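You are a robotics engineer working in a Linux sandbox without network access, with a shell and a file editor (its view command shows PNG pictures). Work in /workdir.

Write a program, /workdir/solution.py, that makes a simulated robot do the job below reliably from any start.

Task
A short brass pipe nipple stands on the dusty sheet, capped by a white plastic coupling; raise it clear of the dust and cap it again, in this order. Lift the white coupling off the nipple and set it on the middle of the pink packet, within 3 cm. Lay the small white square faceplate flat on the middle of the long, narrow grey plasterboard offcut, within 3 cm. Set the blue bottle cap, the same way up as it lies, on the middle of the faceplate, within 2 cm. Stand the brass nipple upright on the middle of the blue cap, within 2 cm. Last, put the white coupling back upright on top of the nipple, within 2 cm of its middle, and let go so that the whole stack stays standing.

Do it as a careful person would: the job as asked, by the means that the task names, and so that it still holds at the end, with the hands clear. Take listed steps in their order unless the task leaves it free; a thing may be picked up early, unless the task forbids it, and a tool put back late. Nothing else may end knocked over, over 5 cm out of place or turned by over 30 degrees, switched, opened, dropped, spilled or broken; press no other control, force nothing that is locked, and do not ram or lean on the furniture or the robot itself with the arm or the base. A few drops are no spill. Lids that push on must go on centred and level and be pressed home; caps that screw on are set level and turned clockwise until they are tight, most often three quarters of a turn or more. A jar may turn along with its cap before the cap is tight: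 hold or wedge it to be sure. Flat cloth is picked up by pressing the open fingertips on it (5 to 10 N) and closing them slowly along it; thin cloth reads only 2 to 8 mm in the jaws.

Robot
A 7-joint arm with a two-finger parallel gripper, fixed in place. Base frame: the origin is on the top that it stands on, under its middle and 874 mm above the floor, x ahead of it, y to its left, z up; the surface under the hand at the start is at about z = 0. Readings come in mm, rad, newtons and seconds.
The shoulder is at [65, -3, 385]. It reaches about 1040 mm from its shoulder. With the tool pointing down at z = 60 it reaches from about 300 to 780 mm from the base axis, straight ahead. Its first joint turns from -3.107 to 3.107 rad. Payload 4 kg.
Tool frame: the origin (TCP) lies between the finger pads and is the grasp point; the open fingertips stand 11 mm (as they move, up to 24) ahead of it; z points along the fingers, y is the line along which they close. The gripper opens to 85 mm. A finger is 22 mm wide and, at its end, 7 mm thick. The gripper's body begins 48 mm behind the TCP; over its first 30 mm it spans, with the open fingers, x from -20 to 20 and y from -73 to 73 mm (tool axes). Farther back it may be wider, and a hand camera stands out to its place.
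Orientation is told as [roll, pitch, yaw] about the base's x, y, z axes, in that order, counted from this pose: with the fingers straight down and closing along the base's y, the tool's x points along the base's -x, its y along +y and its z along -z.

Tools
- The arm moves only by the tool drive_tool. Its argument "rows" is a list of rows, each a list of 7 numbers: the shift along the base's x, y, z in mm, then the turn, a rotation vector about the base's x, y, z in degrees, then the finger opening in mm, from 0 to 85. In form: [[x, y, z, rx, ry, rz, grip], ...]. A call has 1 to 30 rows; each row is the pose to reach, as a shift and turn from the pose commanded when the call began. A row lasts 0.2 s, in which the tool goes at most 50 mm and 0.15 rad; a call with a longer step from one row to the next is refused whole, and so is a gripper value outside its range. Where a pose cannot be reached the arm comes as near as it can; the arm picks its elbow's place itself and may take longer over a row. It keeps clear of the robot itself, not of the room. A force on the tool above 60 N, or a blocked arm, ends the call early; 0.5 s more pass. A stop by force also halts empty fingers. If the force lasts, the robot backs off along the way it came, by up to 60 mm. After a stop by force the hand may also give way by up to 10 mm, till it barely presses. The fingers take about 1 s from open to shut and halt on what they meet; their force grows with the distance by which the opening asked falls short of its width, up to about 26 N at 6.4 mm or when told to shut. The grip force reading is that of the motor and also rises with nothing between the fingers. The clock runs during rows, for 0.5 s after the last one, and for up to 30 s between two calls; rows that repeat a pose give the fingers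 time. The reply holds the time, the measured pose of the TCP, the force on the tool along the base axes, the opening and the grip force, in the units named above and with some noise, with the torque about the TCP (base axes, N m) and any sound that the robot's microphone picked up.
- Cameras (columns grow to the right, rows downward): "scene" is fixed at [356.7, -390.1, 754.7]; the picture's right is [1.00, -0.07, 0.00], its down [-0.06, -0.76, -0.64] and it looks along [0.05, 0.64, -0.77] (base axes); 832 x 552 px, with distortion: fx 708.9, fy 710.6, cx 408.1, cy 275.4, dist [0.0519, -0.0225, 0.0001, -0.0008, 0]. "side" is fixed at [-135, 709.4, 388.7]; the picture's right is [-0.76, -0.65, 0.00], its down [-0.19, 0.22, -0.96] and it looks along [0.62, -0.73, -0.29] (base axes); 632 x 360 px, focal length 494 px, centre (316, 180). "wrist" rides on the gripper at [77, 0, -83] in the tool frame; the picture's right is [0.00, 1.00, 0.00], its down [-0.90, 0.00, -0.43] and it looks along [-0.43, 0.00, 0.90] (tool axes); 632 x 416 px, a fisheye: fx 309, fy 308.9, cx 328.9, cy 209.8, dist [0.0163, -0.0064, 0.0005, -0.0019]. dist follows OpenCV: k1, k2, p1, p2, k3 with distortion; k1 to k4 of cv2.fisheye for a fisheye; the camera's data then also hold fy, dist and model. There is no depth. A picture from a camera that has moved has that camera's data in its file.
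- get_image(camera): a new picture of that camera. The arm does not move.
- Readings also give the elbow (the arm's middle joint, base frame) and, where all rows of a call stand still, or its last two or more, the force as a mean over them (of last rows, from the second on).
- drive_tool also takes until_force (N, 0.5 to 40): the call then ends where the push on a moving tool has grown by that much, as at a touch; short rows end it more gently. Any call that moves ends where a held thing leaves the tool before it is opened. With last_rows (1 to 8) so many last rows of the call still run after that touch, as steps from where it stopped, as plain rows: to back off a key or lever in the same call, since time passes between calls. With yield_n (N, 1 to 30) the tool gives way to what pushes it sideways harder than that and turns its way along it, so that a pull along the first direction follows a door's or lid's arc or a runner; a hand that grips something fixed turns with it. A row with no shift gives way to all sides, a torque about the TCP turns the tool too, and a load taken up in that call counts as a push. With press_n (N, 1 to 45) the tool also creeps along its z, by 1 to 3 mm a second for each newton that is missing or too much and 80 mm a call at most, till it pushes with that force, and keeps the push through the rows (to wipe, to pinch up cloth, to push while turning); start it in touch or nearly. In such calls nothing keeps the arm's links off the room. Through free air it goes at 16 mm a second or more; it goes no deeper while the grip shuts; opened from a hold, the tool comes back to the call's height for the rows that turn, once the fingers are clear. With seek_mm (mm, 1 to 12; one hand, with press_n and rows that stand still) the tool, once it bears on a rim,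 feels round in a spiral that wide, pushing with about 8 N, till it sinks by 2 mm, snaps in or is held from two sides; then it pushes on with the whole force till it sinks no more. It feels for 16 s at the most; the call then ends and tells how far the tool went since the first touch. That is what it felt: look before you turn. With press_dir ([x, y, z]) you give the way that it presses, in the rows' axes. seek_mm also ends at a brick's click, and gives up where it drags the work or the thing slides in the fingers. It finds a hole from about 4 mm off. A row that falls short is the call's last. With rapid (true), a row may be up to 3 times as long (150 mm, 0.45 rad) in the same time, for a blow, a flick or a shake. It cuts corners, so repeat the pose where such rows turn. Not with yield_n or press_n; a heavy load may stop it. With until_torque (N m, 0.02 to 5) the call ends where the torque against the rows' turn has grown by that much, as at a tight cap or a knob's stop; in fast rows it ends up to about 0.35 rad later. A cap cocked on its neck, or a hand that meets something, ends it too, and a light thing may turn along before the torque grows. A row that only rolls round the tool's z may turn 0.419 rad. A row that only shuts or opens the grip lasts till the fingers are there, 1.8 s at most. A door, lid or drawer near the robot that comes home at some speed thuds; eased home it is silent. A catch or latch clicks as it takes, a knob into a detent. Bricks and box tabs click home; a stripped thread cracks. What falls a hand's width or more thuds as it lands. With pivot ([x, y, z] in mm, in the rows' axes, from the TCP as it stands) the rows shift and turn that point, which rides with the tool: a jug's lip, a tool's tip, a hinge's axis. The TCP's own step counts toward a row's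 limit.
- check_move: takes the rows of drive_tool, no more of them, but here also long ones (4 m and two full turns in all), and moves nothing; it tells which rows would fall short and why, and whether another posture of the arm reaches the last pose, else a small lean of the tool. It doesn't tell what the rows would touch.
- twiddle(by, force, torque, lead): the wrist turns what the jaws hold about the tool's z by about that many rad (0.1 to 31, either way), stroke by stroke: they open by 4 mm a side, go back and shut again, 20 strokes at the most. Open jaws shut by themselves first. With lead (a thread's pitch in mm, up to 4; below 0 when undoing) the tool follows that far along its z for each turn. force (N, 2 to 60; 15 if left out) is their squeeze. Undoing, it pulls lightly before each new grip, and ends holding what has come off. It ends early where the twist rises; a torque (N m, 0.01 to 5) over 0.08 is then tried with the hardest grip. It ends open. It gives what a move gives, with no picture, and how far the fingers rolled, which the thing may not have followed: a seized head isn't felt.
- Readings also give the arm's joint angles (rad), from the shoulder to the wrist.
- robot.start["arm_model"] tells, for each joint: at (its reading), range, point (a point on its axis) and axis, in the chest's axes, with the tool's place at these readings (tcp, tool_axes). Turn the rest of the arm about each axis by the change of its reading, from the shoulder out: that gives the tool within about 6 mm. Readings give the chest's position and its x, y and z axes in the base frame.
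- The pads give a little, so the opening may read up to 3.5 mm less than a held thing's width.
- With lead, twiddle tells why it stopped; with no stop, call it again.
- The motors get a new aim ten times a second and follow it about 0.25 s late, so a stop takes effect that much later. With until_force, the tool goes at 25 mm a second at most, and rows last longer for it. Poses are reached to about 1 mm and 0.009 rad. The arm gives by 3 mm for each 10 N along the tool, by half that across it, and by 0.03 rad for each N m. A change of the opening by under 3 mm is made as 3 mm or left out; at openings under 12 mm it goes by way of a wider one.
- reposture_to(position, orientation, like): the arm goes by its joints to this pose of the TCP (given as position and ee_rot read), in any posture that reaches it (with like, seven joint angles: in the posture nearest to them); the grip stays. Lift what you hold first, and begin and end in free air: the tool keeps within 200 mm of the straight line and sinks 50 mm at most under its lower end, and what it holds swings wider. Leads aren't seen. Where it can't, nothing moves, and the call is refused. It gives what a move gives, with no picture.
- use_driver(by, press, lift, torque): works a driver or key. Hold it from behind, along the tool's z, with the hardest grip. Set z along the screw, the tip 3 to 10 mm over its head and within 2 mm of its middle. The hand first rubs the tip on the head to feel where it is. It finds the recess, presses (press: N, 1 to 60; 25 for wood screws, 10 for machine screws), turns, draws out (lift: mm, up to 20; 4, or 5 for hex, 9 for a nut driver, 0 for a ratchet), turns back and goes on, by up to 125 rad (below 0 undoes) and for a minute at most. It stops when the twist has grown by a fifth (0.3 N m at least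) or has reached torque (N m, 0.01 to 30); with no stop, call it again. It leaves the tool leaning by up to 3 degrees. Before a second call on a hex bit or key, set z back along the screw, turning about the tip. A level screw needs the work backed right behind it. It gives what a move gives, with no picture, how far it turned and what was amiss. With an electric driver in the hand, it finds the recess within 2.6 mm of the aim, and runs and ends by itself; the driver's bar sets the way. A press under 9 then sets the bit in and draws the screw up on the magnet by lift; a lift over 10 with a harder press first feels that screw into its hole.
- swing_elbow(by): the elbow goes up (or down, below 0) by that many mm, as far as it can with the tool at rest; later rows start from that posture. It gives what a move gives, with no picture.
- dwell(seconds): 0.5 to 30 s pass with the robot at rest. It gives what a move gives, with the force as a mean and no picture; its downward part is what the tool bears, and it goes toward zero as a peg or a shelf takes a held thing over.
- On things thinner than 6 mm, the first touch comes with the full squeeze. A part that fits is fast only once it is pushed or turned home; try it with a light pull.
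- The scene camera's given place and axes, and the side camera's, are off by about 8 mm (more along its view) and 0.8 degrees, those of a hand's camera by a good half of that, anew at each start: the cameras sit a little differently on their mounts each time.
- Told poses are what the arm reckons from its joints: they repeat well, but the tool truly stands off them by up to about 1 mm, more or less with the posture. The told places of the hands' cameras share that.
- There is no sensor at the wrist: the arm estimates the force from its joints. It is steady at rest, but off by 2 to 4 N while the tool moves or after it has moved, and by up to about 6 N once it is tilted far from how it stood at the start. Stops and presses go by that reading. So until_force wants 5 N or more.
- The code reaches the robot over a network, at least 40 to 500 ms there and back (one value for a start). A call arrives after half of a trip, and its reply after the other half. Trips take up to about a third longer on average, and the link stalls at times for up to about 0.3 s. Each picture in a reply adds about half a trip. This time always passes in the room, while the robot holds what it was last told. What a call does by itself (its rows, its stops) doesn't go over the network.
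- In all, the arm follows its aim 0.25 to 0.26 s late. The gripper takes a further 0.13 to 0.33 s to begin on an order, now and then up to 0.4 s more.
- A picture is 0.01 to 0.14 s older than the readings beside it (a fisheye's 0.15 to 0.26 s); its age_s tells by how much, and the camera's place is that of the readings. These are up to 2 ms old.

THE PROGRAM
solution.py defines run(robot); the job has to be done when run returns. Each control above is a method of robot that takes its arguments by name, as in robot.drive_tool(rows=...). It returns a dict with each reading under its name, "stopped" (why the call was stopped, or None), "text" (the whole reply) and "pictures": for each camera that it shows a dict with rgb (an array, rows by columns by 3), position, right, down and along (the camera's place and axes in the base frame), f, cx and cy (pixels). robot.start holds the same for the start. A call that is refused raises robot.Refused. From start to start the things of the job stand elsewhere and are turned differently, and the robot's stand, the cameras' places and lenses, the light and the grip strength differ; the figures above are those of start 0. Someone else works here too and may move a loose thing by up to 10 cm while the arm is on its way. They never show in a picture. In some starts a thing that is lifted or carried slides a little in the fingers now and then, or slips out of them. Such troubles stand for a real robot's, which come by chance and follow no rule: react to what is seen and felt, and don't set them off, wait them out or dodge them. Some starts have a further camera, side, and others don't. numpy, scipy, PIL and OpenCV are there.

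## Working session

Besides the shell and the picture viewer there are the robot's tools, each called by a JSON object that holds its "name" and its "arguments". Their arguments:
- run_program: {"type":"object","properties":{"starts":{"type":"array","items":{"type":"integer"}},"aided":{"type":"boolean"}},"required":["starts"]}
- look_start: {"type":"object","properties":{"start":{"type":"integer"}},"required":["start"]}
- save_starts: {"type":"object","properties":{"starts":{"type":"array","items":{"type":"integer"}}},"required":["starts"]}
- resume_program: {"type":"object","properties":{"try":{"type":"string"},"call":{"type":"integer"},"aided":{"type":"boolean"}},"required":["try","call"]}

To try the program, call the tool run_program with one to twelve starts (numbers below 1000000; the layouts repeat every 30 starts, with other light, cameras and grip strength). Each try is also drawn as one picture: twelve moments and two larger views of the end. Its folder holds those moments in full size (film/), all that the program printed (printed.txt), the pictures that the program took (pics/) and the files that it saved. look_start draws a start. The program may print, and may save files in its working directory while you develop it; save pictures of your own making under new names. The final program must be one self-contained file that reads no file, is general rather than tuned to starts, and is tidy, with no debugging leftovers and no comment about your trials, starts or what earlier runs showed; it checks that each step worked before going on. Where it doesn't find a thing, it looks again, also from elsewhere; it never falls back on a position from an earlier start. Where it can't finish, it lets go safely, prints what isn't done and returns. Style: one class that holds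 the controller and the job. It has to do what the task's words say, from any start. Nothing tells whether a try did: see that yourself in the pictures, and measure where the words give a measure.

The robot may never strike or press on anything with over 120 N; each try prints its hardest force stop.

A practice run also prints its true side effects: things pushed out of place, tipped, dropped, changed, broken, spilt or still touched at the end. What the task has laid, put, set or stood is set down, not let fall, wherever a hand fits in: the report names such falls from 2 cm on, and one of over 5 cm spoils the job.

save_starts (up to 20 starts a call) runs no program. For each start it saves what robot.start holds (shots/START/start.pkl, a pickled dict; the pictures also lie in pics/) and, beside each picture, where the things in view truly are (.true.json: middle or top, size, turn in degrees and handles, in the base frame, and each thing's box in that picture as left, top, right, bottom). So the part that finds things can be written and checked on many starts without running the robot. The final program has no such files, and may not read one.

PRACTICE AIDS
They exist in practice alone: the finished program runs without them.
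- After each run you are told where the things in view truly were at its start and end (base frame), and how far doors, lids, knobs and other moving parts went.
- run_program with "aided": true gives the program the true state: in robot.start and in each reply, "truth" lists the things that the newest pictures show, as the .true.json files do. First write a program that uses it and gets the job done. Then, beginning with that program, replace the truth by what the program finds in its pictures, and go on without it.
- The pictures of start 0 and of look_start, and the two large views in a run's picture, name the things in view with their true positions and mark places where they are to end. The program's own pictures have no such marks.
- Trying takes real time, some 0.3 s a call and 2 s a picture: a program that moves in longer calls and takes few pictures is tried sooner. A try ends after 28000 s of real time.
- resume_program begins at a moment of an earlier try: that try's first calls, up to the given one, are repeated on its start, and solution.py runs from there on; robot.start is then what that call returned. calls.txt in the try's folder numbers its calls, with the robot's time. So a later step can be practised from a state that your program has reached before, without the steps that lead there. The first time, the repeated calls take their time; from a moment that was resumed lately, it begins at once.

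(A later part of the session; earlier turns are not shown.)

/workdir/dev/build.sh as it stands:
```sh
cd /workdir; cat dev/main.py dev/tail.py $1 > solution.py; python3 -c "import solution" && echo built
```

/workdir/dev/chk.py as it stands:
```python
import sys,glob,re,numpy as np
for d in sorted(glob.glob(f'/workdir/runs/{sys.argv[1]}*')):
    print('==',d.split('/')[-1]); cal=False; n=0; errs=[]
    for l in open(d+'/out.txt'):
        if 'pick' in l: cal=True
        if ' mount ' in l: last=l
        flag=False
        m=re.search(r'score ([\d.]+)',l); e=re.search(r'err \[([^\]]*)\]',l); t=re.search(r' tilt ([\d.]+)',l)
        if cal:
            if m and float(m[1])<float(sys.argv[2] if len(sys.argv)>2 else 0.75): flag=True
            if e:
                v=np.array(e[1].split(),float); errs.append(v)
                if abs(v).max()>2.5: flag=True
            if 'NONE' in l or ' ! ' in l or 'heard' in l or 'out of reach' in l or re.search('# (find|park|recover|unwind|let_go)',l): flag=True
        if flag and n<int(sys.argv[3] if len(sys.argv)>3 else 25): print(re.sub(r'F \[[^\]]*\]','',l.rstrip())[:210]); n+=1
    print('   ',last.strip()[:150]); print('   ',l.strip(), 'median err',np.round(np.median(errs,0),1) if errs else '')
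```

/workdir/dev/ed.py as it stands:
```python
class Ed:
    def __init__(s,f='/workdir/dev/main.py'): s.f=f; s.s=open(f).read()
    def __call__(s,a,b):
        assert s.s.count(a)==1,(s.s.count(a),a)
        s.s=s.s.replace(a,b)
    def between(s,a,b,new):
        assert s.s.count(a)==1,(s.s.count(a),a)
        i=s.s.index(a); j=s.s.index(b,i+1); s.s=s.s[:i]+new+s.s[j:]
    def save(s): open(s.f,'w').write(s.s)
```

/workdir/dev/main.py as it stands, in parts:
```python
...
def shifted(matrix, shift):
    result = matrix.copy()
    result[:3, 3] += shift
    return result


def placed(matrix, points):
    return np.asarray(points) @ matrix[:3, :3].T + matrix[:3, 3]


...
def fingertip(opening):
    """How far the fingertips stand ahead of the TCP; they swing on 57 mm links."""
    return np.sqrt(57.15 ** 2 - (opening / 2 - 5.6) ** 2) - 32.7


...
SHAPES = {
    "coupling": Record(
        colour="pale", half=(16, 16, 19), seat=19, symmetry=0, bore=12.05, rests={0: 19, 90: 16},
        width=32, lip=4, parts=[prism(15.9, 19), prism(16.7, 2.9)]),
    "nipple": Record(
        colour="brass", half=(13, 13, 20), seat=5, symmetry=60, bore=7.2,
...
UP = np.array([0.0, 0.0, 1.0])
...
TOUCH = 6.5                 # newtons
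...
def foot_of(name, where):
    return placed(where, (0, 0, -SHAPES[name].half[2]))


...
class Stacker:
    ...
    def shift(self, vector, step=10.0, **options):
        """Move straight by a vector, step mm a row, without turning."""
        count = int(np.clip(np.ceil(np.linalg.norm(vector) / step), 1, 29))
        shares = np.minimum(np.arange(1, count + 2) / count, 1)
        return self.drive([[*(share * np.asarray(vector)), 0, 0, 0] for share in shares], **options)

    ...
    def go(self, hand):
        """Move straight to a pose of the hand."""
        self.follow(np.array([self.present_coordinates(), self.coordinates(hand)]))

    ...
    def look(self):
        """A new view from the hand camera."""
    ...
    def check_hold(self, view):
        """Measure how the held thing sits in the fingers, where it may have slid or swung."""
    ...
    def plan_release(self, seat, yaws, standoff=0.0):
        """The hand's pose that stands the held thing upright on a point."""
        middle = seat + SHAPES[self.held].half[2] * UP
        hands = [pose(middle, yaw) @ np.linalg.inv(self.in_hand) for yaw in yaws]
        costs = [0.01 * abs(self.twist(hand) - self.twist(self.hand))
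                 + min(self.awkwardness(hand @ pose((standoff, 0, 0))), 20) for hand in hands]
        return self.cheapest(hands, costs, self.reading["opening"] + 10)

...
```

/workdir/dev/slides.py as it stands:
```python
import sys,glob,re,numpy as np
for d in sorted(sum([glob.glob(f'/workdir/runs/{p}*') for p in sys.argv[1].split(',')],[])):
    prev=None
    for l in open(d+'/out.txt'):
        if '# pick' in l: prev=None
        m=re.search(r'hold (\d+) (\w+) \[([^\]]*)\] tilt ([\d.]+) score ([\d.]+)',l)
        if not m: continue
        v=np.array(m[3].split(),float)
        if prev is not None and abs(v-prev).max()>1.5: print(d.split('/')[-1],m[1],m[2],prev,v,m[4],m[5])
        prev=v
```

```bash
cd /workdir && awk '$1>=150 && $1<=225' runs/012_start136/out.txt | cut -c1-190 | grep -v "look" | head -50; echo;  awk '$1>=178 && $1<=200' runs/012_start137/out.txt | cut -c1-190 | grep -v look
```

```text
 152.0   drive 18 [301.5 -18.6 15.8 -7.5 4.0 -91.4] -> [663.4 103.2 85.6] [0.0 -0.1 -164.7] F [-0.3 0.0 -0.8] op 58.4 q [-0.01 1.19 0.01 0.90 0.10] 
 152.0    spot 25 cap [664.2 102.0 9.0] yaw 0.1 tilt 0 score 1.00 vis 1.00  0.0s
 154.8   drive 6 [0.8 -1.2 0.0 0.0 -0.1 -0.3] -> [664.6 101.3 85.4] [0.0 -0.1 -164.7] F [-0.7 1.1 -0.6] op 58.4 q [-0.01 1.18 0.01 0.90 0.10] 
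 156.9   drive 6 [-0.4 0.7 -39.3 0.0 -0.1 -0.3] -> [664.4 102.5 45.8] [0.0 0.0 -165.2] F [0.1 0.0 -0.3] op 58.4 q [-0.00 1.18 0.00 0.84 0.09] 
 156.9    spot 26 cap [664.6 101.9 9.0] yaw -0.6 tilt 0 score 1.00 vis 1.00  0.0s
 159.9   drive 7 [-0.0 -0.0 -21.7 0.0 0.0 0.0] -> [664.3 102.3 24.0] [0.0 0.0 -165.2] F [-0.2 -0.5 0.0] op 58.4 q [-0.00 1.17 0.00 0.81 0.09] 
 159.9    spot 27 cap [664.6 101.7 9.0] yaw -0.4 tilt 0 score 0.97 vis 1.00  0.0s
 162.7   drive 3 [0.0 0.0 0.0 0.0 0.0 0.0] -> [664.4 102.3 24.4] [0.0 0.0 -165.2] F [-0.3 -0.6 0.1] op 40.0 q [-0.00 1.17 0.00 0.81 0.09] 
 164.7   drive 5 [0.0 0.0 16.0 0.0 0.0 0.0] -> [664.4 102.6 41.2] [0.0 0.0 -165.1] F [0.3 0.7 -1.6] op 40.0 q [-0.00 1.18 0.00 0.83 0.09] 
 164.7    hold 28 cap [0.30 0.15 -15.82] tilt 0.0 score 0.99 
 164.7 # place faceplate 12
 164.7 # approach faceplate
 168.8   drive 13 [-200.6 -99.1 -0.4 0.0 0.0 1.1] -> [464.0 3.0 40.2] [-0.1 0.2 -164.2] F [0.6 0.8 0.0] op 40.0 q [-0.02 2.01 0.06 0.25 0.21] 
 172.8   drive 15 [-135.1 110.8 26.1 -0.2 0.1 1.0] -> [327.9 114.1 66.3] [0.1 -0.1 -163.2] F [0.0 0.5 -1.0] op 40.0 q [0.00 2.38 -0.11 0.01 0.01] 
 172.8    hold 29 cap [0.69 0.12 -10.88] tilt 0.0 score 1.00 
 172.8    spot 29 faceplate [361.9 123.8 17.0] yaw -73.1 tilt 0 score 1.00 vis 0.79  0.0s
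 175.8   drive 7 [34.6 10.0 -12.9 0.1 -0.1 -0.0] -> [362.9 123.8 53.5] [-0.1 0.2 -163.2] F [-0.9 -0.7 0.5] op 40.0 q [0.01 2.27 -0.10 0.07 0.01] 
 175.8    hold 30 cap [0.56 0.14 -10.74] tilt 0.0 score 1.00 
 175.8    spot 30 faceplate [361.9 123.6 17.0] yaw -73.1 tilt 0 score 0.98 vis 0.55  0.0s
 178.6   drive 6 [-0.5 0.3 -8.3 -0.2 0.1 -0.0] -> [362.5 124.6 45.6] [0.1 -0.2 -163.2] F [0.4 0.5 -0.8] op 40.0 q [0.01 2.25 -0.11 0.06 0.01] 
 178.6 # lower 4.0
 180.6   drive 19 [-0.0 -0.0 -18.0 0.0 0.0 0.0] -> [362.7 124.7 43.5] [0.1 -0.2 -163.2] F [-0.3 0.2 1.6] op 40.0 q [0.01 2.25 -0.11 0.06 0.01] stopped in row 5: the force on the tool changed
 180.6    hold 31 cap [-0.53 0.20 -9.89] tilt 0.0 score 0.97 
 180.6 # release
 183.3   drive 3 [0.0 0.0 0.0 0.0 0.0 0.0] -> [362.7 124.7 43.5] [0.1 -0.2 -163.2] F [-0.2 0.3 1.1] op 58.0 q [0.01 2.25 -0.11 0.06 0.01] 
 185.8   drive 8 [0.0 0.0 53.0 0.0 0.0 0.0] -> [362.6 124.5 96.9] [0.1 -0.2 -163.2] F [-0.4 -0.3 -1.0] op 58.0 q [0.04 2.26 -0.10 0.22 0.01] 
 185.8    spot 32 cap [361.9 125.0 30.5] yaw -163.5 tilt 0 score 1.00 vis 1.00  0.0s
 185.8    spot 32 faceplate [361.7 123.6 17.0] yaw -73.2 tilt 0 score 1.00 vis 0.97  0.0s
 185.8 # pick nipple
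 185.8 # reach_for nipple
 188.4   drive 3 [0.0 0.0 0.0 0.0 0.0 0.0] -> [362.6 124.4 96.7] [0.1 -0.2 -163.2] F [-0.4 -0.4 -1.1] op 44.0 q [0.04 2.26 -0.10 0.22 0.01] 
 192.4   drive 15 [386.7 95.4 15.0 1.8 -3.8 13.2] -> [749.6 219.7 111.2] [0.2 4.0 -149.9] F [-0.7 0.5 0.3] op 44.0 q [-0.00 0.60 -0.01 1.21 0.23] 
 192.4    spot 33 nipple [749.8 220.0 20.0] yaw 29.7 tilt 0 score 1.00 vis 1.00  0.0s
 196.1   drive 10 [-0.4 0.3 0.0 0.2 0.1 -30.4] -> [748.8 220.5 111.7] [-0.2 4.2 179.6] F [0.6 -0.1 -0.8] op 44.0 q [0.10 0.61 -0.08 1.20 -0.30] 
 198.3   drive 7 [0.4 -0.5 -40.0 -0.2 0.2 0.0] -> [749.3 219.5 70.7] [-0.1 4.0 179.6] F [-1.2 0.4 0.0] op 44.0 q [0.10 0.61 -0.08 1.15 -0.29] 
 198.3    spot 34 nipple [750.0 219.7 20.0] yaw 30.4 tilt 0 score 0.95 vis 1.00  0.0s
 202.4   drive 12 [-0.0 -0.0 -43.0 0.0 0.0 0.0] -> [749.1 219.2 28.5] [-0.1 4.0 179.6] F [0.7 1.1 0.2] op 44.0 q [0.09 0.59 -0.08 1.10 -0.29] 
 202.4    spot 35 nipple [750.2 219.7 20.0] yaw 30.1 tilt 0 score 0.83 vis 1.00  0.0s
 205.2   drive 3 [0.0 0.0 0.0 0.0 0.0 0.0] -> [749.3 219.3 29.0] [-0.1 4.1 179.6] F [0.7 1.2 0.3] op 25.6 q [0.09 0.59 -0.08 1.10 -0.29] 
 207.0   drive 5 [0.0 0.0 16.0 0.0 0.0 0.0] -> [749.9 219.5 44.4] [-0.1 4.1 179.6] F [0.1 0.3 -1.2] op 25.6 q [0.09 0.60 -0.08 1.12 -0.29] 
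 207.0    hold 36 nipple [0.78 0.14 -9.81] tilt 4.1 score 0.94 
 207.0 # place cap 9
 207.0 # approach cap
 211.7   drive 15 [-215.4 -158.9 1.5 -0.1 -0.0 9.6] -> [533.8 60.8 46.4] [-0.2 4.0 -170.9] F [-0.5 0.1 -0.2] op 25.6 q [-0.01 1.83 0.01 0.34 0.03] 
 215.9   drive 17 [-205.4 54.4 42.9 -0.2 -0.2 7.4] -> [328.3 115.4 88.9] [0.2 4.0 -163.3] F [1.7 0.4 -0.5] op 25.6 q [0.01 2.44 -0.07 -0.05 -0.05] 
 215.9    hold 37 nipple [0.57 0.20 -11.96] tilt 4.1 score 0.92 
 215.9    spot 37 cap [361.8 125.3 30.5] yaw -163.0 tilt 0 score 0.87 vis 1.00  0.0s
 218.9   drive 7 [33.1 10.0 -5.4 0.3 -0.0 -0.2] -> [361.6 125.0 83.0] [0.2 4.0 -163.3] F [0.0 1.3 -0.2] op 25.6 q [0.02 2.33 -0.07 0.03 -0.04] 
 218.9    hold 38 nipple [0.79 0.19 -12.18] tilt 4.1 score 0.98 
 218.9    spot 38 cap [362.4 125.2 30.5] yaw -163.1 tilt 0 score 1.00 vis 0.50  0.0s

 180.2   drive 3 [0.0 0.0 0.0 0.0 0.0 0.0] -> [365.7 125.4 66.5] [0.1 4.4 -162.5] F [-1.0 0.0 1.1] op 44.5 q [-0.22 2.32 -1.40 -0.17 1.33] 
 183.2   drive 11 [0.0 0.0 75.0 0.0 0.0 0.0] -> [365.7 125.5 141.9] [0.1 4.4 -162.5] F [-0.9 1.2 1.4] op 44.5 q [-0.62 2.29 -2.13 -0.43 2.05] 
 183.2    spot 38 nipple [366.1 125.3 59.5] yaw -132.4 tilt 0 score 0.93 vis 1.00  0.0s
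 183.2    spot 38 cap [366.1 125.5 30.5] yaw -162.7 tilt 0 score 0.98 vis 0.63  0.0s
 183.2 # pick coupling
 183.2 # reach_for coupling
 183.2 # unwind
 185.9   drive 8 [0.0 0.0 98.1 0.0 0.0 0.0] -> [366.0 125.8 239.8] [0.1 4.4 -162.5] F [-0.6 1.2 0.9] op 44.5 q [-1.00 2.17 -2.53 -0.73 2.41] 
 197.1   drive 3 [0.0 0.0 0.0 0.0 0.0 0.0] -> [468.2 168.2 260.4] [-0.1 0.0 -157.4] F [-1.5 -1.3 0.0] op 50.4 q [0.00 1.75 -0.00 0.92 0.01] 
```

View /workdir/runs/012_start134/film.png

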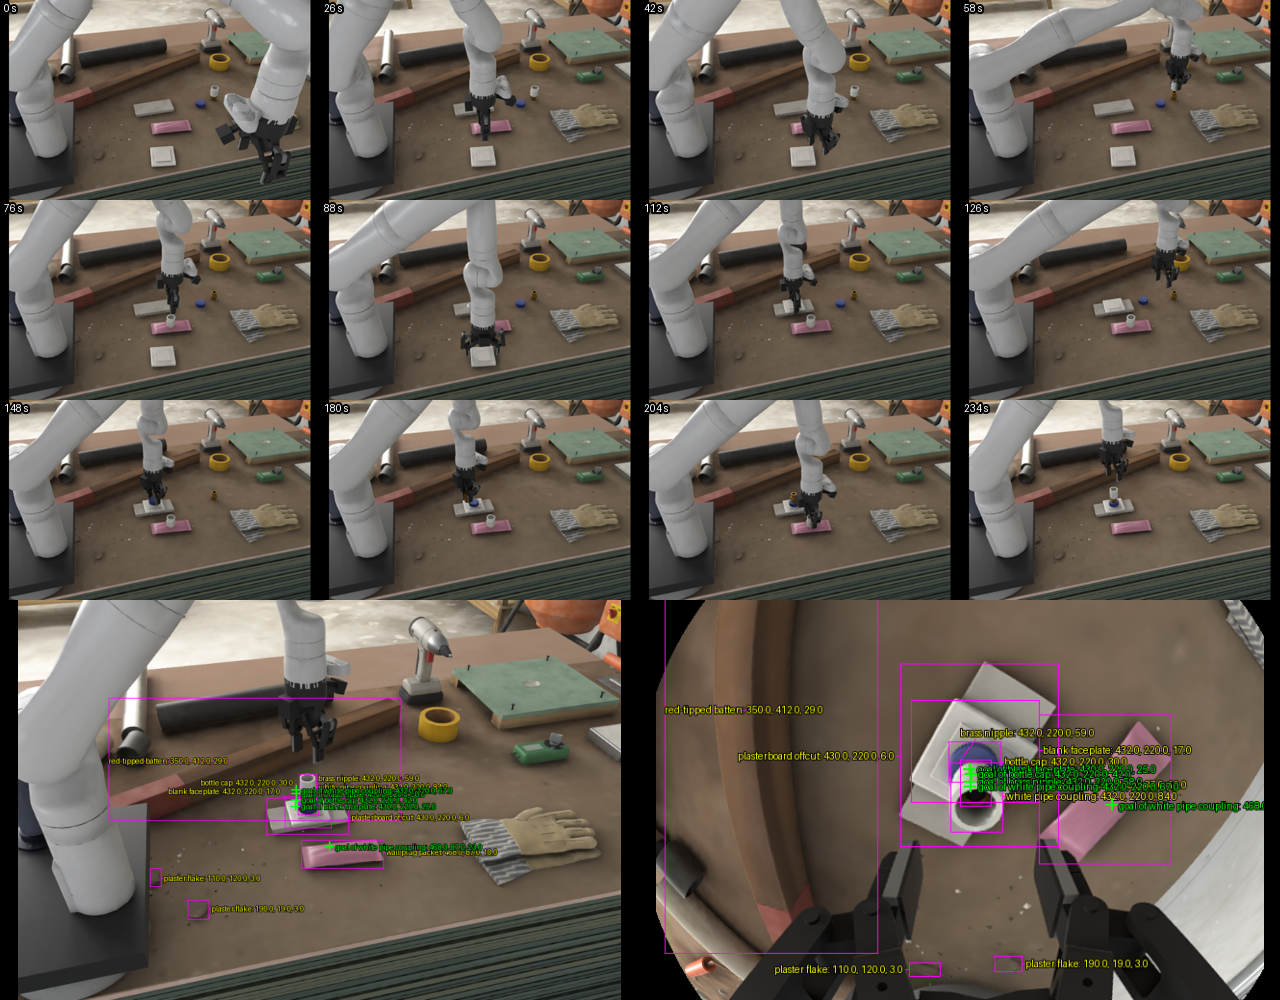

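```bash
cd /workdir/dev && python3 - <<'E'
from ed import Ed
e=Ed()
e('''    def lower(self, seat, distance):
        """Lower the held thing till it touches; tell whether its foot has come to the seat."""
''','''    def overhang(self):
        """How far the fingertips reach below the held thing, as when it has slid up in them."""
        tips = placed(np.linalg.inv(self.in_hand), (0, 0, -fingertip(self.reading["opening"])))
        return max(-SHAPES[self.held].half[2] - tips[2], 0)

    def lower(self, seat, distance):
        """Lower the held thing till it touches; tell whether its foot has come to the seat."""
''')
e('''        touched = self.shift(-(min(distance, 24) + 14) * UP, 1, until_force=TOUCH)
        self.check_hold(self.look())
        return touched and abs(foot_of(self.held, self.hand @ self.in_hand)[2] - seat[2]) < 4
''','''        self.shift(-(min(distance, 24) + 14) * UP, 1, until_force=TOUCH)
        self.check_hold(self.look())
        return -4 < foot_of(self.held, self.hand @ self.in_hand)[2] - seat[2] < 4 + self.overhang()
''')
e('''            self.go(shifted(self.plan_release(seat, [yaw]), (sleeve + 12) * UP))
''','''            clear = max(sleeve, self.overhang()) + 4
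            self.go(shifted(self.plan_release(seat, [yaw]), (clear + 8) * UP))
''')
e('''            above = shifted(self.plan_release(seat, [yaw]), (sleeve + 4) * UP)
''','''            above = shifted(self.plan_release(seat, [yaw]), clear * UP)
''')
e('''            if self.lower(seat, sleeve + 4):
                break
            self.shift((seat[2] + sleeve + 12 - foot_of(name, self.hand @ self.in_hand)[2]) * UP, 4)
''','''            if self.lower(seat, clear):
                break
            self.shift((seat[2] + clear + 8 - foot_of(name, self.hand @ self.in_hand)[2]) * UP, 4)
''')
e.save()
E
awk 'length>100 {print NR": "$0}' main.py; sh build.sh
```

```text
built
```

{"name": "run_program", "arguments": {"starts": [138,139,140,141,142,143,144,145,146,147,148,149], "aided": false}}

```text
start 138: the program ran to its end; ended at 209 s after 129 calls; force stops 0; side effects: none; picture: runs/013_start138/film.png
truly, at the start (base frame, mm): white pipe coupling middle [700.0, 220.0, 44.0], turned 180.0 degrees; wall plug packet middle [529.0, 19.0, 10.0], turned -173.0 degrees; blank faceplate middle [395.0, 47.0, 5.0], turned -126.0 degrees; plasterboard offcut middle [430.0, 220.0, 6.0], turned 180.0 degrees; bottle cap middle [632.0, 135.0, 9.0], turned 77.0 degrees; brass nipple middle [700.0, 220.0, 20.0], turned 180.0 degrees; plaster flake middle [190.0, 19.0, 3.0], turned -113.0 degrees; red-tipped batten middle [350.0, 412.0, 29.0], turned -159.0 degrees
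truly, at the end (base frame, mm): white pipe coupling middle [431.0, 220.0, 84.0], turned 103.0 degrees; wall plug packet middle [529.0, 19.0, 10.0], turned -173.0 degrees; blank faceplate middle [431.0, 220.0, 17.0], turned -90.0 degrees; plasterboard offcut middle [430.0, 220.0, 6.0], turned 180.0 degrees; bottle cap middle [431.0, 220.0, 30.0], turned 92.0 degrees; brass nipple middle [431.0, 220.0, 59.0], turned -150.0 degrees; red-tipped batten middle [350.0, 412.0, 29.0], turned -159.0 degrees; plaster flake middle [190.0, 19.0, 3.0], turned -113.0 degrees; plaster flake middle [110.0, 120.0, 3.0], turned -71.0 degrees
truly, parts that move: moisture meter switch turns from 0 (shut) to 90 (open) degrees: 0 at the start, 0 to 0 on the way, 0 at the end
Done: the stack stands, with the coupling back on the nipple.

start 139: the program ran to its end; ended at 225 s after 130 calls; force stops 0; side effects: none; picture: runs/013_start139/film.png
truly, at the start (base frame, mm): white pipe coupling middle [750.0, 220.0, 44.0], turned 180.0 degrees; wall plug packet middle [469.0, -36.0, 10.0], turned 38.0 degrees; blank faceplate middle [298.0, 171.0, 5.0], turned 96.0 degrees; plasterboard offcut middle [494.0, 126.0, 6.0], turned 177.0 degrees; bottle cap middle [679.0, 156.0, 9.0], turned 30.0 degrees; brass nipple middle [750.0, 220.0, 20.0], turned 180.0 degrees; plaster flake middle [240.0, 19.0, 3.0], turned -113.0 degrees
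truly, at the end (base frame, mm): white pipe coupling middle [496.0, 127.0, 84.0], turned 132.0 degrees; wall plug packet middle [469.0, -36.0, 10.0], turned 38.0 degrees; blank faceplate middle [495.0, 126.0, 17.0], turned 87.0 degrees; plasterboard offcut middle [494.0, 126.0, 6.0], turned 177.0 degrees; bottle cap middle [496.0, 126.0, 30.0], turned 27.0 degrees; brass nipple middle [496.0, 127.0, 59.0], turned -167.0 degrees; plaster flake middle [240.0, 19.0, 3.0], turned -113.0 degrees; red-tipped batten middle [400.0, 412.0, 29.0], turned -159.0 degrees; plaster flake middle [160.0, 120.0, 3.0], turned -71.0 degrees; work gloves middle [903.0, 40.0, 13.0], turned 0.0 degrees
Done: the stack stands, with the coupling back on the nipple.

start 140: the program ran to its end; ended at 237 s after 131 calls; force stops 0; side effects: none; picture: runs/013_start140/film.png
truly, at the start (base frame, mm): white pipe coupling middle [750.0, 220.0, 44.0], turned 180.0 degrees; wall plug packet middle [499.0, -51.0, 10.0], turned -133.0 degrees; blank faceplate middle [359.0, -58.0, 5.0], turned 91.0 degrees; plasterboard offcut middle [485.0, 147.0, 6.0], turned 17.0 degrees; bottle cap middle [706.0, 170.0, 9.0], turned -100.0 degrees; brass nipple middle [750.0, 220.0, 20.0], turned 180.0 degrees; plaster flake middle [240.0, 19.0, 3.0], turned -113.0 degrees
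truly, at the end (base frame, mm): white pipe coupling middle [486.0, 147.0, 84.0], turned 153.0 degrees; wall plug packet middle [499.0, -51.0, 10.0], turned -133.0 degrees; blank faceplate middle [486.0, 146.0, 17.0], turned -163.0 degrees; plasterboard offcut middle [485.0, 147.0, 6.0], turned 17.0 degrees; bottle cap middle [486.0, 147.0, 30.0], turned -98.0 degrees; brass nipple middle [487.0, 147.0, 59.0], turned -163.0 degrees; red-tipped batten middle [400.0, 412.0, 29.0], turned -159.0 degrees; plaster flake middle [240.0, 19.0, 3.0], turned -113.0 degrees; plaster flake middle [160.0, 120.0, 3.0], turned -71.0 degrees
Done: the stack stands, with the coupling back on the nipple.

start 141: the program ran to its end; ended at 301 s after 158 calls; force stops 0; side effects: none; picture: runs/013_start141/film.png
truly, at the start (base frame, mm): white pipe coupling middle [750.0, 220.0, 44.0], turned 180.0 degrees; wall plug packet middle [666.0, -11.0, 10.0], turned -31.0 degrees; blank faceplate middle [376.0, -3.0, 5.0], turned 140.0 degrees; plasterboard offcut middle [324.0, 128.0, 6.0], turned -9.0 degrees; bottle cap middle [733.0, 167.0, 9.0], turned -62.0 degrees; brass nipple middle [750.0, 220.0, 20.0], turned 180.0 degrees; plaster flake middle [240.0, 19.0, 3.0], turned -113.0 degrees
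truly, at the end (base frame, mm): white pipe coupling middle [325.0, 129.0, 84.0], turned -68.0 degrees; wall plug packet middle [666.0, -11.0, 10.0], turned -31.0 degrees; blank faceplate middle [325.0, 127.0, 17.0], turned 171.0 degrees; plasterboard offcut middle [324.0, 128.0, 6.0], turned -9.0 degrees; bottle cap middle [325.0, 128.0, 30.0], turned -40.0 degrees; brass nipple middle [325.0, 129.0, 59.0], turned 140.0 degrees; plaster flake middle [240.0, 19.0, 3.0], turned -113.0 degrees; plaster flake middle [160.0, 120.0, 3.0], turned -71.0 degrees; red-tipped batten middle [400.0, 412.0, 29.0], turned -159.0 degrees
Trying again: the faceplate slipped out of the fingers.
Done: the stack stands, with the coupling back on the nipple.

start 142: the program ran to its end; ended at 216 s after 131 calls; force stops 0; side effects: none; picture: runs/013_start142/film.png
truly, at the start (base frame, mm): white pipe coupling middle [700.0, 220.0, 44.0], turned 180.0 degrees; wall plug packet middle [624.0, -8.0, 10.0], turned -35.0 degrees; blank faceplate middle [409.0, -69.0, 5.0], turned 57.0 degrees; plasterboard offcut middle [372.0, 124.0, 6.0], turned -71.0 degrees; bottle cap middle [626.0, 131.0, 9.0], turned -179.0 degrees; brass nipple middle [700.0, 220.0, 20.0], turned 180.0 degrees; red-tipped batten middle [350.0, 413.0, 29.0], turned -159.0 degrees; plaster flake middle [190.0, 19.0, 3.0], turned -113.0 degrees; plaster flake middle [110.0, 120.0, 3.0], turned -71.0 degrees
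truly, at the end (base frame, mm): white pipe coupling middle [371.0, 123.0, 84.0], turned -115.0 degrees; wall plug packet middle [624.0, -8.0, 10.0], turned -35.0 degrees; blank faceplate middle [372.0, 124.0, 17.0], turned 20.0 degrees; plasterboard offcut middle [372.0, 124.0, 6.0], turned -71.0 degrees; bottle cap middle [372.0, 124.0, 30.0], turned -161.0 degrees; brass nipple middle [372.0, 124.0, 59.0], turned -160.0 degrees; plaster flake middle [190.0, 19.0, 3.0], turned -113.0 degrees; plaster flake middle [110.0, 120.0, 3.0], turned -71.0 degrees; red-tipped batten middle [350.0, 413.0, 29.0], turned -159.0 degrees
truly, parts that move: moisture meter switch turns from 0 (shut) to 90 (open) degrees: 0 at the start, 0 to 0 on the way, 0 at the end
Done: the stack stands, with the coupling back on the nipple.

start 143: the program ran to its end; ended at 259 s after 137 calls; force stops 0; side effects: none; picture: runs/013_start143/film.png
truly, at the start (base frame, mm): white pipe coupling middle [750.0, 220.0, 44.0], turned 180.0 degrees; wall plug packet middle [685.0, 98.0, 10.0], turned -177.0 degrees; blank faceplate middle [435.0, 35.0, 5.0], turned -78.0 degrees; plasterboard offcut middle [480.0, 220.0, 6.0], turned 180.0 degrees; bottle cap middle [548.0, 130.0, 9.0], turned -15.0 degrees; brass nipple middle [750.0, 220.0, 20.0], turned 180.0 degrees; plaster flake middle [240.0, 19.0, 3.0], turned -113.0 degrees
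truly, at the end (base frame, mm): white pipe coupling middle [480.0, 220.0, 84.0], turned -76.0 degrees; wall plug packet middle [685.0, 98.0, 10.0], turned -177.0 degrees; blank faceplate middle [481.0, 220.0, 17.0], turned -90.0 degrees; plasterboard offcut middle [480.0, 220.0, 6.0], turned 180.0 degrees; bottle cap middle [482.0, 220.0, 30.0], turned -45.0 degrees; brass nipple middle [481.0, 220.0, 59.0], turned -150.0 degrees; red-tipped batten middle [400.0, 412.0, 29.0], turned -159.0 degrees; plaster flake middle [240.0, 19.0, 3.0], turned -113.0 degrees; plaster flake middle [160.0, 120.0, 3.0], turned -71.0 degrees
Done: the stack stands, with the coupling back on the nipple.

start 144: the program ran to its end; ended at 241 s after 130 calls; force stops 0; side effects: none; picture: runs/013_start144/film.png
truly, at the start (base frame, mm): white pipe coupling middle [750.0, 220.0, 44.0], turned 180.0 degrees; wall plug packet middle [570.0, -12.0, 10.0], turned -69.0 degrees; blank faceplate middle [421.0, -62.0, 5.0], turned 65.0 degrees; plasterboard offcut middle [385.0, 122.0, 6.0], turned -180.0 degrees; bottle cap middle [685.0, 106.0, 9.0], turned -179.0 degrees; brass nipple middle [750.0, 220.0, 20.0], turned 180.0 degrees
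truly, at the end (base frame, mm): white pipe coupling middle [387.0, 122.0, 84.0], turned -165.0 degrees; wall plug packet middle [570.0, -12.0, 10.0], turned -69.0 degrees; blank faceplate middle [386.0, 122.0, 17.0], turned 0.0 degrees; plasterboard offcut middle [385.0, 122.0, 6.0], turned -180.0 degrees; bottle cap middle [387.0, 121.0, 30.0], turned -179.0 degrees; brass nipple middle [387.0, 122.0, 59.0], turned -165.0 degrees; plaster flake middle [240.0, 19.0, 3.0], turned -113.0 degrees; plaster flake middle [160.0, 120.0, 3.0], turned -71.0 degrees; red-tipped batten middle [400.0, 412.0, 29.0], turned -159.0 degrees
Done: the stack stands, with the coupling back on the nipple.

start 145: the program ran to its end; ended at 207 s after 134 calls; force stops 0; side effects: none; picture: runs/013_start145/film.png
truly, at the start (base frame, mm): white pipe coupling middle [750.0, 220.0, 44.0], turned 180.0 degrees; wall plug packet middle [670.0, 18.0, 10.0], turned 116.0 degrees; blank faceplate middle [403.0, -6.0, 5.0], turned -84.0 degrees; plasterboard offcut middle [348.0, 149.0, 6.0], turned 151.0 degrees; bottle cap middle [674.0, 173.0, 9.0], turned -78.0 degrees; brass nipple middle [750.0, 220.0, 20.0], turned 180.0 degrees; plaster flake middle [240.0, 19.0, 3.0], turned -113.0 degrees; work gloves middle [903.0, 41.0, 13.0], turned 0.0 degrees
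truly, at the end (base frame, mm): white pipe coupling middle [348.0, 150.0, 84.0], turned -132.0 degrees; wall plug packet middle [670.0, 18.0, 10.0], turned 116.0 degrees; blank faceplate middle [348.0, 149.0, 17.0], turned -119.0 degrees; plasterboard offcut middle [348.0, 149.0, 6.0], turned 151.0 degrees; bottle cap middle [349.0, 150.0, 30.0], turned -62.0 degrees; brass nipple middle [349.0, 150.0, 59.0], turned -149.0 degrees; plaster flake middle [240.0, 19.0, 3.0], turned -113.0 degrees; plaster flake middle [160.0, 120.0, 3.0], turned -71.0 degrees; red-tipped batten middle [400.0, 413.0, 29.0], turned -159.0 degrees
Done: the stack stands, with the coupling back on the nipple.

start 146: the program ran to its end; ended at 201 s after 127 calls; force stops 0; side effects: none; picture: runs/013_start146/film.png
truly, at the start (base frame, mm): white pipe coupling middle [750.0, 220.0, 44.0], turned 180.0 degrees; wall plug packet middle [621.0, -25.0, 10.0], turned -177.0 degrees; blank faceplate middle [470.0, 15.0, 5.0], turned -91.0 degrees; plasterboard offcut middle [480.0, 220.0, 6.0], turned 180.0 degrees; bottle cap middle [712.0, 76.0, 9.0], turned -100.0 degrees; brass nipple middle [750.0, 220.0, 20.0], turned 180.0 degrees; red-tipped batten middle [400.0, 412.0, 29.0], turned -159.0 degrees; plaster flake middle [240.0, 19.0, 3.0], turned -113.0 degrees; plaster flake middle [160.0, 120.0, 3.0], turned -71.0 degrees
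truly, at the end (base frame, mm): white pipe coupling middle [481.0, 221.0, 84.0], turned 111.0 degrees; wall plug packet middle [621.0, -25.0, 10.0], turned -177.0 degrees; blank faceplate middle [480.0, 220.0, 17.0], turned -90.0 degrees; plasterboard offcut middle [480.0, 220.0, 6.0], turned 180.0 degrees; bottle cap middle [481.0, 221.0, 30.0], turned -70.0 degrees; brass nipple middle [481.0, 220.0, 59.0], turned -149.0 degrees; red-tipped batten middle [400.0, 412.0, 29.0], turned -159.0 degrees; plaster flake middle [240.0, 19.0, 3.0], turned -113.0 degrees; plaster flake middle [160.0, 120.0, 3.0], turned -71.0 degrees
truly, parts that move: drywall screw gun clutch ring turns from 0 (shut) to 360 (open) degrees: 0 at the start, 0 to 0 on the way, 0 at the end
Done: the stack stands, with the coupling back on the nipple.

start 147: the program ran to its end; ended at 213 s after 125 calls; force stops 0; side effects: none; picture: runs/013_start147/film.png
truly, at the start (base frame, mm): white pipe coupling middle [750.0, 220.0, 44.0], turned 180.0 degrees; wall plug packet middle [489.0, 41.0, 10.0], turned -17.0 degrees; blank faceplate middle [359.0, 49.0, 5.0], turned -24.0 degrees; plasterboard offcut middle [507.0, 176.0, 6.0], turned -178.0 degrees; bottle cap middle [674.0, 142.0, 9.0], turned 119.0 degrees; brass nipple middle [750.0, 220.0, 20.0], turned 180.0 degrees; red-tipped batten middle [400.0, 413.0, 29.0], turned -159.0 degrees
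truly, at the end (base frame, mm): white pipe coupling middle [506.0, 177.0, 84.0], turned -115.0 degrees; wall plug packet middle [489.0, 41.0, 10.0], turned -17.0 degrees; blank faceplate middle [507.0, 177.0, 17.0], turned 2.0 degrees; plasterboard offcut middle [507.0, 176.0, 6.0], turned -178.0 degrees; bottle cap middle [507.0, 177.0, 30.0], turned 122.0 degrees; brass nipple middle [507.0, 177.0, 59.0], turned -162.0 degrees; red-tipped batten middle [400.0, 413.0, 29.0], turned -159.0 degrees; plaster flake middle [240.0, 19.0, 3.0], turned -113.0 degrees; plaster flake middle [160.0, 120.0, 3.0], turned -71.0 degrees; work gloves middle [903.0, 41.0, 13.0], turned 0.0 degrees
truly, parts that move: drywall screw gun clutch ring turns from 0 (shut) to 360 (open) degrees: 0 at the start, 0 to 0 on the way, 0 at the end
Done: the stack stands, with the coupling back on the nipple.

start 148: the program ran to its end; ended at 252 s after 135 calls; force stops 0; side effects: none; picture: runs/013_start148/film.png
truly, at the start (base frame, mm): white pipe coupling middle [700.0, 220.0, 44.0], turned 180.0 degrees; wall plug packet middle [589.0, 18.0, 10.0], turned 41.0 degrees; blank faceplate middle [415.0, -31.0, 5.0], turned -71.0 degrees; plasterboard offcut middle [339.0, 101.0, 6.0], turned 23.0 degrees; bottle cap middle [644.0, 177.0, 9.0], turned -130.0 degrees; brass nipple middle [700.0, 220.0, 20.0], turned 180.0 degrees; work gloves middle [853.0, 40.0, 13.0], turned 0.0 degrees
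truly, at the end (base frame, mm): white pipe coupling middle [340.0, 102.0, 84.0], turned 142.0 degrees; wall plug packet middle [589.0, 18.0, 10.0], turned 41.0 degrees; blank faceplate middle [339.0, 102.0, 17.0], turned -67.0 degrees; plasterboard offcut middle [339.0, 101.0, 6.0], turned 23.0 degrees; bottle cap middle [340.0, 102.0, 30.0], turned -121.0 degrees; brass nipple middle [340.0, 102.0, 59.0], turned -157.0 degrees; plaster flake middle [190.0, 19.0, 3.0], turned -113.0 degrees; plaster flake middle [110.0, 120.0, 3.0], turned -71.0 degrees; red-tipped batten middle [350.0, 412.0, 29.0], turned -159.0 degrees
Done: the stack stands, with the coupling back on the nipple.

start 149: the program ran to its end; ended at 262 s after 129 calls; force stops 0; side effects: none; picture: runs/013_start149/film.png
truly, at the start (base frame, mm): white pipe coupling middle [700.0, 220.0, 44.0], turned 180.0 degrees; wall plug packet middle [539.0, -59.0, 10.0], turned 106.0 degrees; blank faceplate middle [364.0, -28.0, 5.0], turned -70.0 degrees; plasterboard offcut middle [374.0, 125.0, 6.0], turned -113.0 degrees; bottle cap middle [476.0, 107.0, 9.0], turned -14.0 degrees; brass nipple middle [700.0, 220.0, 20.0], turned 180.0 degrees; red-tipped batten middle [350.0, 413.0, 29.0], turned -159.0 degrees
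truly, at the end (base frame, mm): white pipe coupling middle [374.0, 127.0, 84.0], turned -144.0 degrees; wall plug packet middle [539.0, -59.0, 10.0], turned 105.0 degrees; blank faceplate middle [374.0, 126.0, 17.0], turned 67.0 degrees; plasterboard offcut middle [374.0, 125.0, 6.0], turned -113.0 degrees; bottle cap middle [374.0, 126.0, 30.0], turned -4.0 degrees; brass nipple middle [375.0, 127.0, 59.0], turned -158.0 degrees; plaster flake middle [190.0, 19.0, 3.0], turned -113.0 degrees; plaster flake middle [110.0, 120.0, 3.0], turned -71.0 degrees; red-tipped batten middle [350.0, 413.0, 29.0], turned -159.0 degrees
truly, parts that move: moisture meter switch turns from 0 (shut) to 90 (open) degrees: 0 at the start, 0 to 0 on the way, 0 at the end
Done: the stack stands, with the coupling back on the nipple.
```

```bash
cd /workdir && python3 dev/chk.py 013 0.65 14 | grep -v " mount \| real " ; python3 dev/slides.py 013; awk '$1>=88 && $1<=150' runs/013_start141/out.txt | cut -c1-180 | grep -v "look"
```

```text
== 013_start138
== 013_start139
== 013_start140
== 013_start141
 114.1 ! approach RuntimeError('the faceplate slipped out of the fingers')
 114.1 ! place RuntimeError('the faceplate slipped out of the fingers')
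 114.1 # recover 1
 120.9 # find faceplate
== 013_start142
== 013_start143
== 013_start144
 208.4    spot 41 coupling [569.3 -14.0 39.0] yaw -159.1 tilt 0 score 0.64 vis 1.00  0.6s
== 013_start145
== 013_start146
== 013_start147
== 013_start148
== 013_start149
013_start142 35 nipple [-0.57 -0.24 -6.71] [-0.51 -0.3  -9.9 ] 0.1 0.94
013_start144 29 cap [  1.29   1.23 -17.45] [ -0.36   1.35 -16.02] 0.3 0.85
013_start146 11 coupling [ 0.4   0.42 -9.22] [ 3.06  0.43 -9.86] 4.1 0.86
013_start149 19 faceplate [ 0.15 -0.41 -7.57] [  0.11  -0.48 -13.43] 0.0 0.95
013_start149 28 cap [  0.86  -0.56 -15.14] [  0.71  -0.56 -12.95] 0.0 1.00
  90.3   drive 19 [-290.3 9.1 -54.1 -0.6 4.5 -97.9] -> [375.6 -3.4 67.4] [-0.5 -0.1 140.9] F [0.7 -0.1 -1.2] op 85.1 q [-0.02 2.30 0.06 0.07 -0.72] 
  90.3    spot 15 faceplate [375.3 -3.0 4.5] yaw 50.6 tilt 0 score 0.98 vis 1.00  0.0s
  92.9   drive 6 [-0.3 0.4 0.0 -0.5 0.2 -0.3] -> [374.9 -2.4 67.2] [0.1 0.2 140.3] F [0.9 -0.2 -0.7] op 85.1 q [0.00 2.30 0.05 0.08 -0.73] 
  95.2   drive 7 [0.4 -0.6 -42.0 0.2 0.1 0.3] -> [375.1 -3.5 24.9] [0.1 0.2 140.8] F [0.4 0.4 -0.1] op 85.1 q [0.01 2.29 0.05 -0.04 -0.72] 
  95.2    spot 16 faceplate [375.1 -2.7 4.5] yaw 50.5 tilt 0 score 0.93 vis 1.00  0.0s
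  97.1   drive 2 [-0.0 0.5 0.2 0.0 0.0 0.0] -> [375.1 -3.5 24.9] [0.1 0.2 140.8] F [0.5 0.5 -0.1] op 85.1 q [0.01 2.29 0.05 -0.04 -0.72] 
  98.4   drive 2 [-0.0 0.5 0.2 0.0 0.0 0.0] -> [375.6 -2.1 24.9] [0.1 0.2 140.8] F [-0.3 -0.2 0.2] op 85.1 q [0.01 2.29 0.05 -0.04 -0.73] 
  99.7   drive 2 [-0.3 -0.3 0.2 0.0 0.0 0.0] -> [374.6 -3.0 25.8] [0.1 0.2 140.8] F [0.4 1.3 -0.7] op 85.1 q [0.01 2.29 0.05 -0.04 -0.73] 
 100.9   drive 2 [0.3 0.2 -0.4 0.0 0.0 0.0] -> [375.2 -2.4 25.2] [0.1 0.2 140.8] F [0.3 0.7 0.3] op 85.1 q [0.01 2.29 0.05 -0.04 -0.73] 
 103.9   drive 10 [-0.0 -0.0 -17.0 0.0 0.0 0.0] -> [374.8 -2.6 10.8] [0.0 0.2 140.8] F [-0.3 0.5 1.5] op 85.1 q [0.01 2.28 0.05 -0.08 -0.72] stopped in row 10: the force on the too
 105.2   drive 2 [0.0 0.0 0.9 0.0 0.0 0.0] -> [374.9 -2.3 11.6] [0.1 0.2 140.8] F [-0.5 0.8 -0.6] op 85.1 q [0.01 2.29 0.05 -0.08 -0.72] 
 105.2    spot 17 faceplate [375.2 -2.7 4.5] yaw 50.5 tilt 0 score 0.88 vis 0.85  0.0s
 108.1   drive 3 [0.0 0.0 0.0 0.0 0.0 0.0] -> [375.0 -2.2 12.7] [0.0 0.2 140.8] F [0.2 1.0 2.2] op 82.1 q [0.01 2.29 0.05 -0.08 -0.72] 
 110.0   drive 5 [0.0 0.0 16.0 0.0 0.0 0.0] -> [374.7 -2.5 27.6] [0.0 0.2 140.8] F [-0.3 0.3 -2.5] op 82.1 q [0.01 2.29 0.05 -0.04 -0.72] 
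 110.0    hold 18 faceplate [-0.64 0.15 -7.62] tilt 0.2 score 0.95 
 110.0 # place offcut 15
 110.0 # approach offcut
 111.9   drive 2 [0.0 0.0 5.1 0.0 0.0 0.0] -> [374.9 -2.7 32.4] [0.0 0.2 140.8] F [0.4 0.2 -1.4] op 82.1 q [0.01 2.29 0.04 -0.03 -0.72] 
 114.1   drive 14 [-54.7 131.1 12.2 -0.0 -0.0 30.2] -> [319.9 43.7 41.1] [0.1 0.4 154.1] F [-0.1 -0.6 -0.8] op 70.7 q [0.02 2.46 0.05 -0.19 -0.67] stopped in row 7: the held thing 
 114.1 ! approach RuntimeError('the faceplate slipped out of the fingers')
 114.1 ! place RuntimeError('the faceplate slipped out of the fingers')
 114.1 # recover 1
 116.1   drive 6 [0.0 0.0 50.0 0.0 0.0 0.0] -> [319.6 43.8 90.8] [0.0 0.4 154.1] F [-0.8 1.2 -1.3] op 74.0 q [0.01 2.47 0.04 -0.01 -0.66] 
 116.1 # review
 118.0   drive 5 [0.0 0.0 84.2 0.0 0.0 0.0] -> [319.4 44.0 175.0] [0.0 0.4 154.1] F [0.2 0.1 -0.7] op 74.0 q [-0.01 2.41 0.03 0.36 -0.65] 
 120.9   drive 10 [5.4 0.5 0.0 0.1 0.4 35.5] -> [325.3 44.1 175.1] [0.0 0.0 -170.6] F [-0.1 -0.9 -0.7] op 74.0 q [-0.19 2.39 0.19 0.38 -0.20] 
 120.9    spot 19 offcut [323.6 127.8 6.2] yaw 170.8 tilt 0 score 0.99 vis 1.00  0.0s
 120.9 # find faceplate
 123.4   drive 6 [9.9 1.6 -0.1 0.0 0.0 -0.0] -> [335.1 46.2 175.3] [0.0 0.0 -170.6] F [-1.4 0.4 -0.2] op 74.0 q [-0.19 2.36 0.19 0.40 -0.20] 
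 123.4    spot 20 faceplate [317.9 11.3 4.5] yaw 60.5 tilt 0 score 1.00 vis 1.00  0.1s
 123.4 # pick faceplate
 123.4 # reach_for faceplate
 125.9   drive 3 [0.0 0.0 0.0 0.0 0.0 0.0] -> [335.1 46.2 175.4] [0.0 0.0 -170.6] F [-1.3 0.4 -0.2] op 84.7 q [-0.19 2.36 0.19 0.40 -0.20] 
 129.0   drive 11 [-17.2 -34.9 -23.1 0.0 0.0 -38.9] -> [318.0 11.0 152.1] [0.0 0.1 150.8] F [0.8 1.1 0.1] op 84.7 q [0.00 2.45 0.00 0.25 -0.55] 
 129.0    spot 21 faceplate [317.7 11.5 4.5] yaw 60.5 tilt 0 score 1.00 vis 1.00  0.0s
 131.7   drive 6 [-0.3 0.5 0.0 0.1 0.1 -0.3] -> [317.5 11.7 152.3] [0.0 0.1 150.3] F [0.5 1.5 0.8] op 84.7 q [0.00 2.45 -0.00 0.25 -0.56] 
 134.3   drive 9 [0.2 -0.2 -127.1 0.1 0.1 0.2] -> [317.5 11.4 24.7] [0.1 -0.1 150.3] F [-0.5 -0.5 2.4] op 84.7 q [-0.00 2.47 -0.01 -0.25 -0.55] 
 134.3    spot 22 faceplate [317.8 11.7 4.5] yaw 60.5 tilt 0 score 0.90 vis 1.00  0.0s
 137.7   drive 10 [-0.0 -0.0 -16.5 0.0 0.0 0.0] -> [317.9 11.5 10.7] [0.1 0.0 150.3] F [-0.3 1.0 6.4] op 85.5 q [-0.00 2.46 -0.01 -0.29 -0.55] 
 137.7    spot 23 faceplate [317.3 11.7 4.5] yaw 60.5 tilt 0 score 0.82 vis 0.85  0.0s
 140.3   drive 3 [0.0 0.0 0.0 0.0 0.0 0.0] -> [317.9 10.9 12.5] [0.0 0.0 150.3] F [0.1 0.0 10.9] op 82.1 q [-0.00 2.46 -0.01 -0.28 -0.55] 
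 142.2   drive 5 [0.0 0.0 16.0 0.0 0.0 0.0] -> [317.7 11.0 24.2] [0.0 0.0 150.3] F [-0.4 -0.8 -3.3] op 82.1 q [-0.00 2.47 -0.01 -0.25 -0.55] 
 142.2    hold 24 faceplate [0.54 0.11 -7.54] tilt 0.0 score 0.92 
 142.2 # place offcut 15
 142.2 # approach offcut
 144.4   drive 3 [0.0 0.0 8.4 0.0 0.0 0.0] -> [317.8 11.0 32.9] [0.0 0.0 150.3] F [0.1 -0.2 -3.4] op 82.1 q [-0.00 2.47 -0.01 -0.22 -0.54] 
 147.4   drive 11 [6.3 116.9 11.6 0.0 0.0 20.5] -> [323.6 128.2 44.1] [0.1 -0.1 170.8] F [1.1 -0.9 0.1] op 82.1 q [-0.01 2.36 -0.08 -0.05 -0.53] 
 147.4    hold 25 faceplate [0.57 0.09 -7.54] tilt 0.0 score 0.93 
 147.4    spot 25 offcut [323.5 127.8 6.2] yaw 171.0 tilt 0 score 0.99 vis 0.42  0.0s
```

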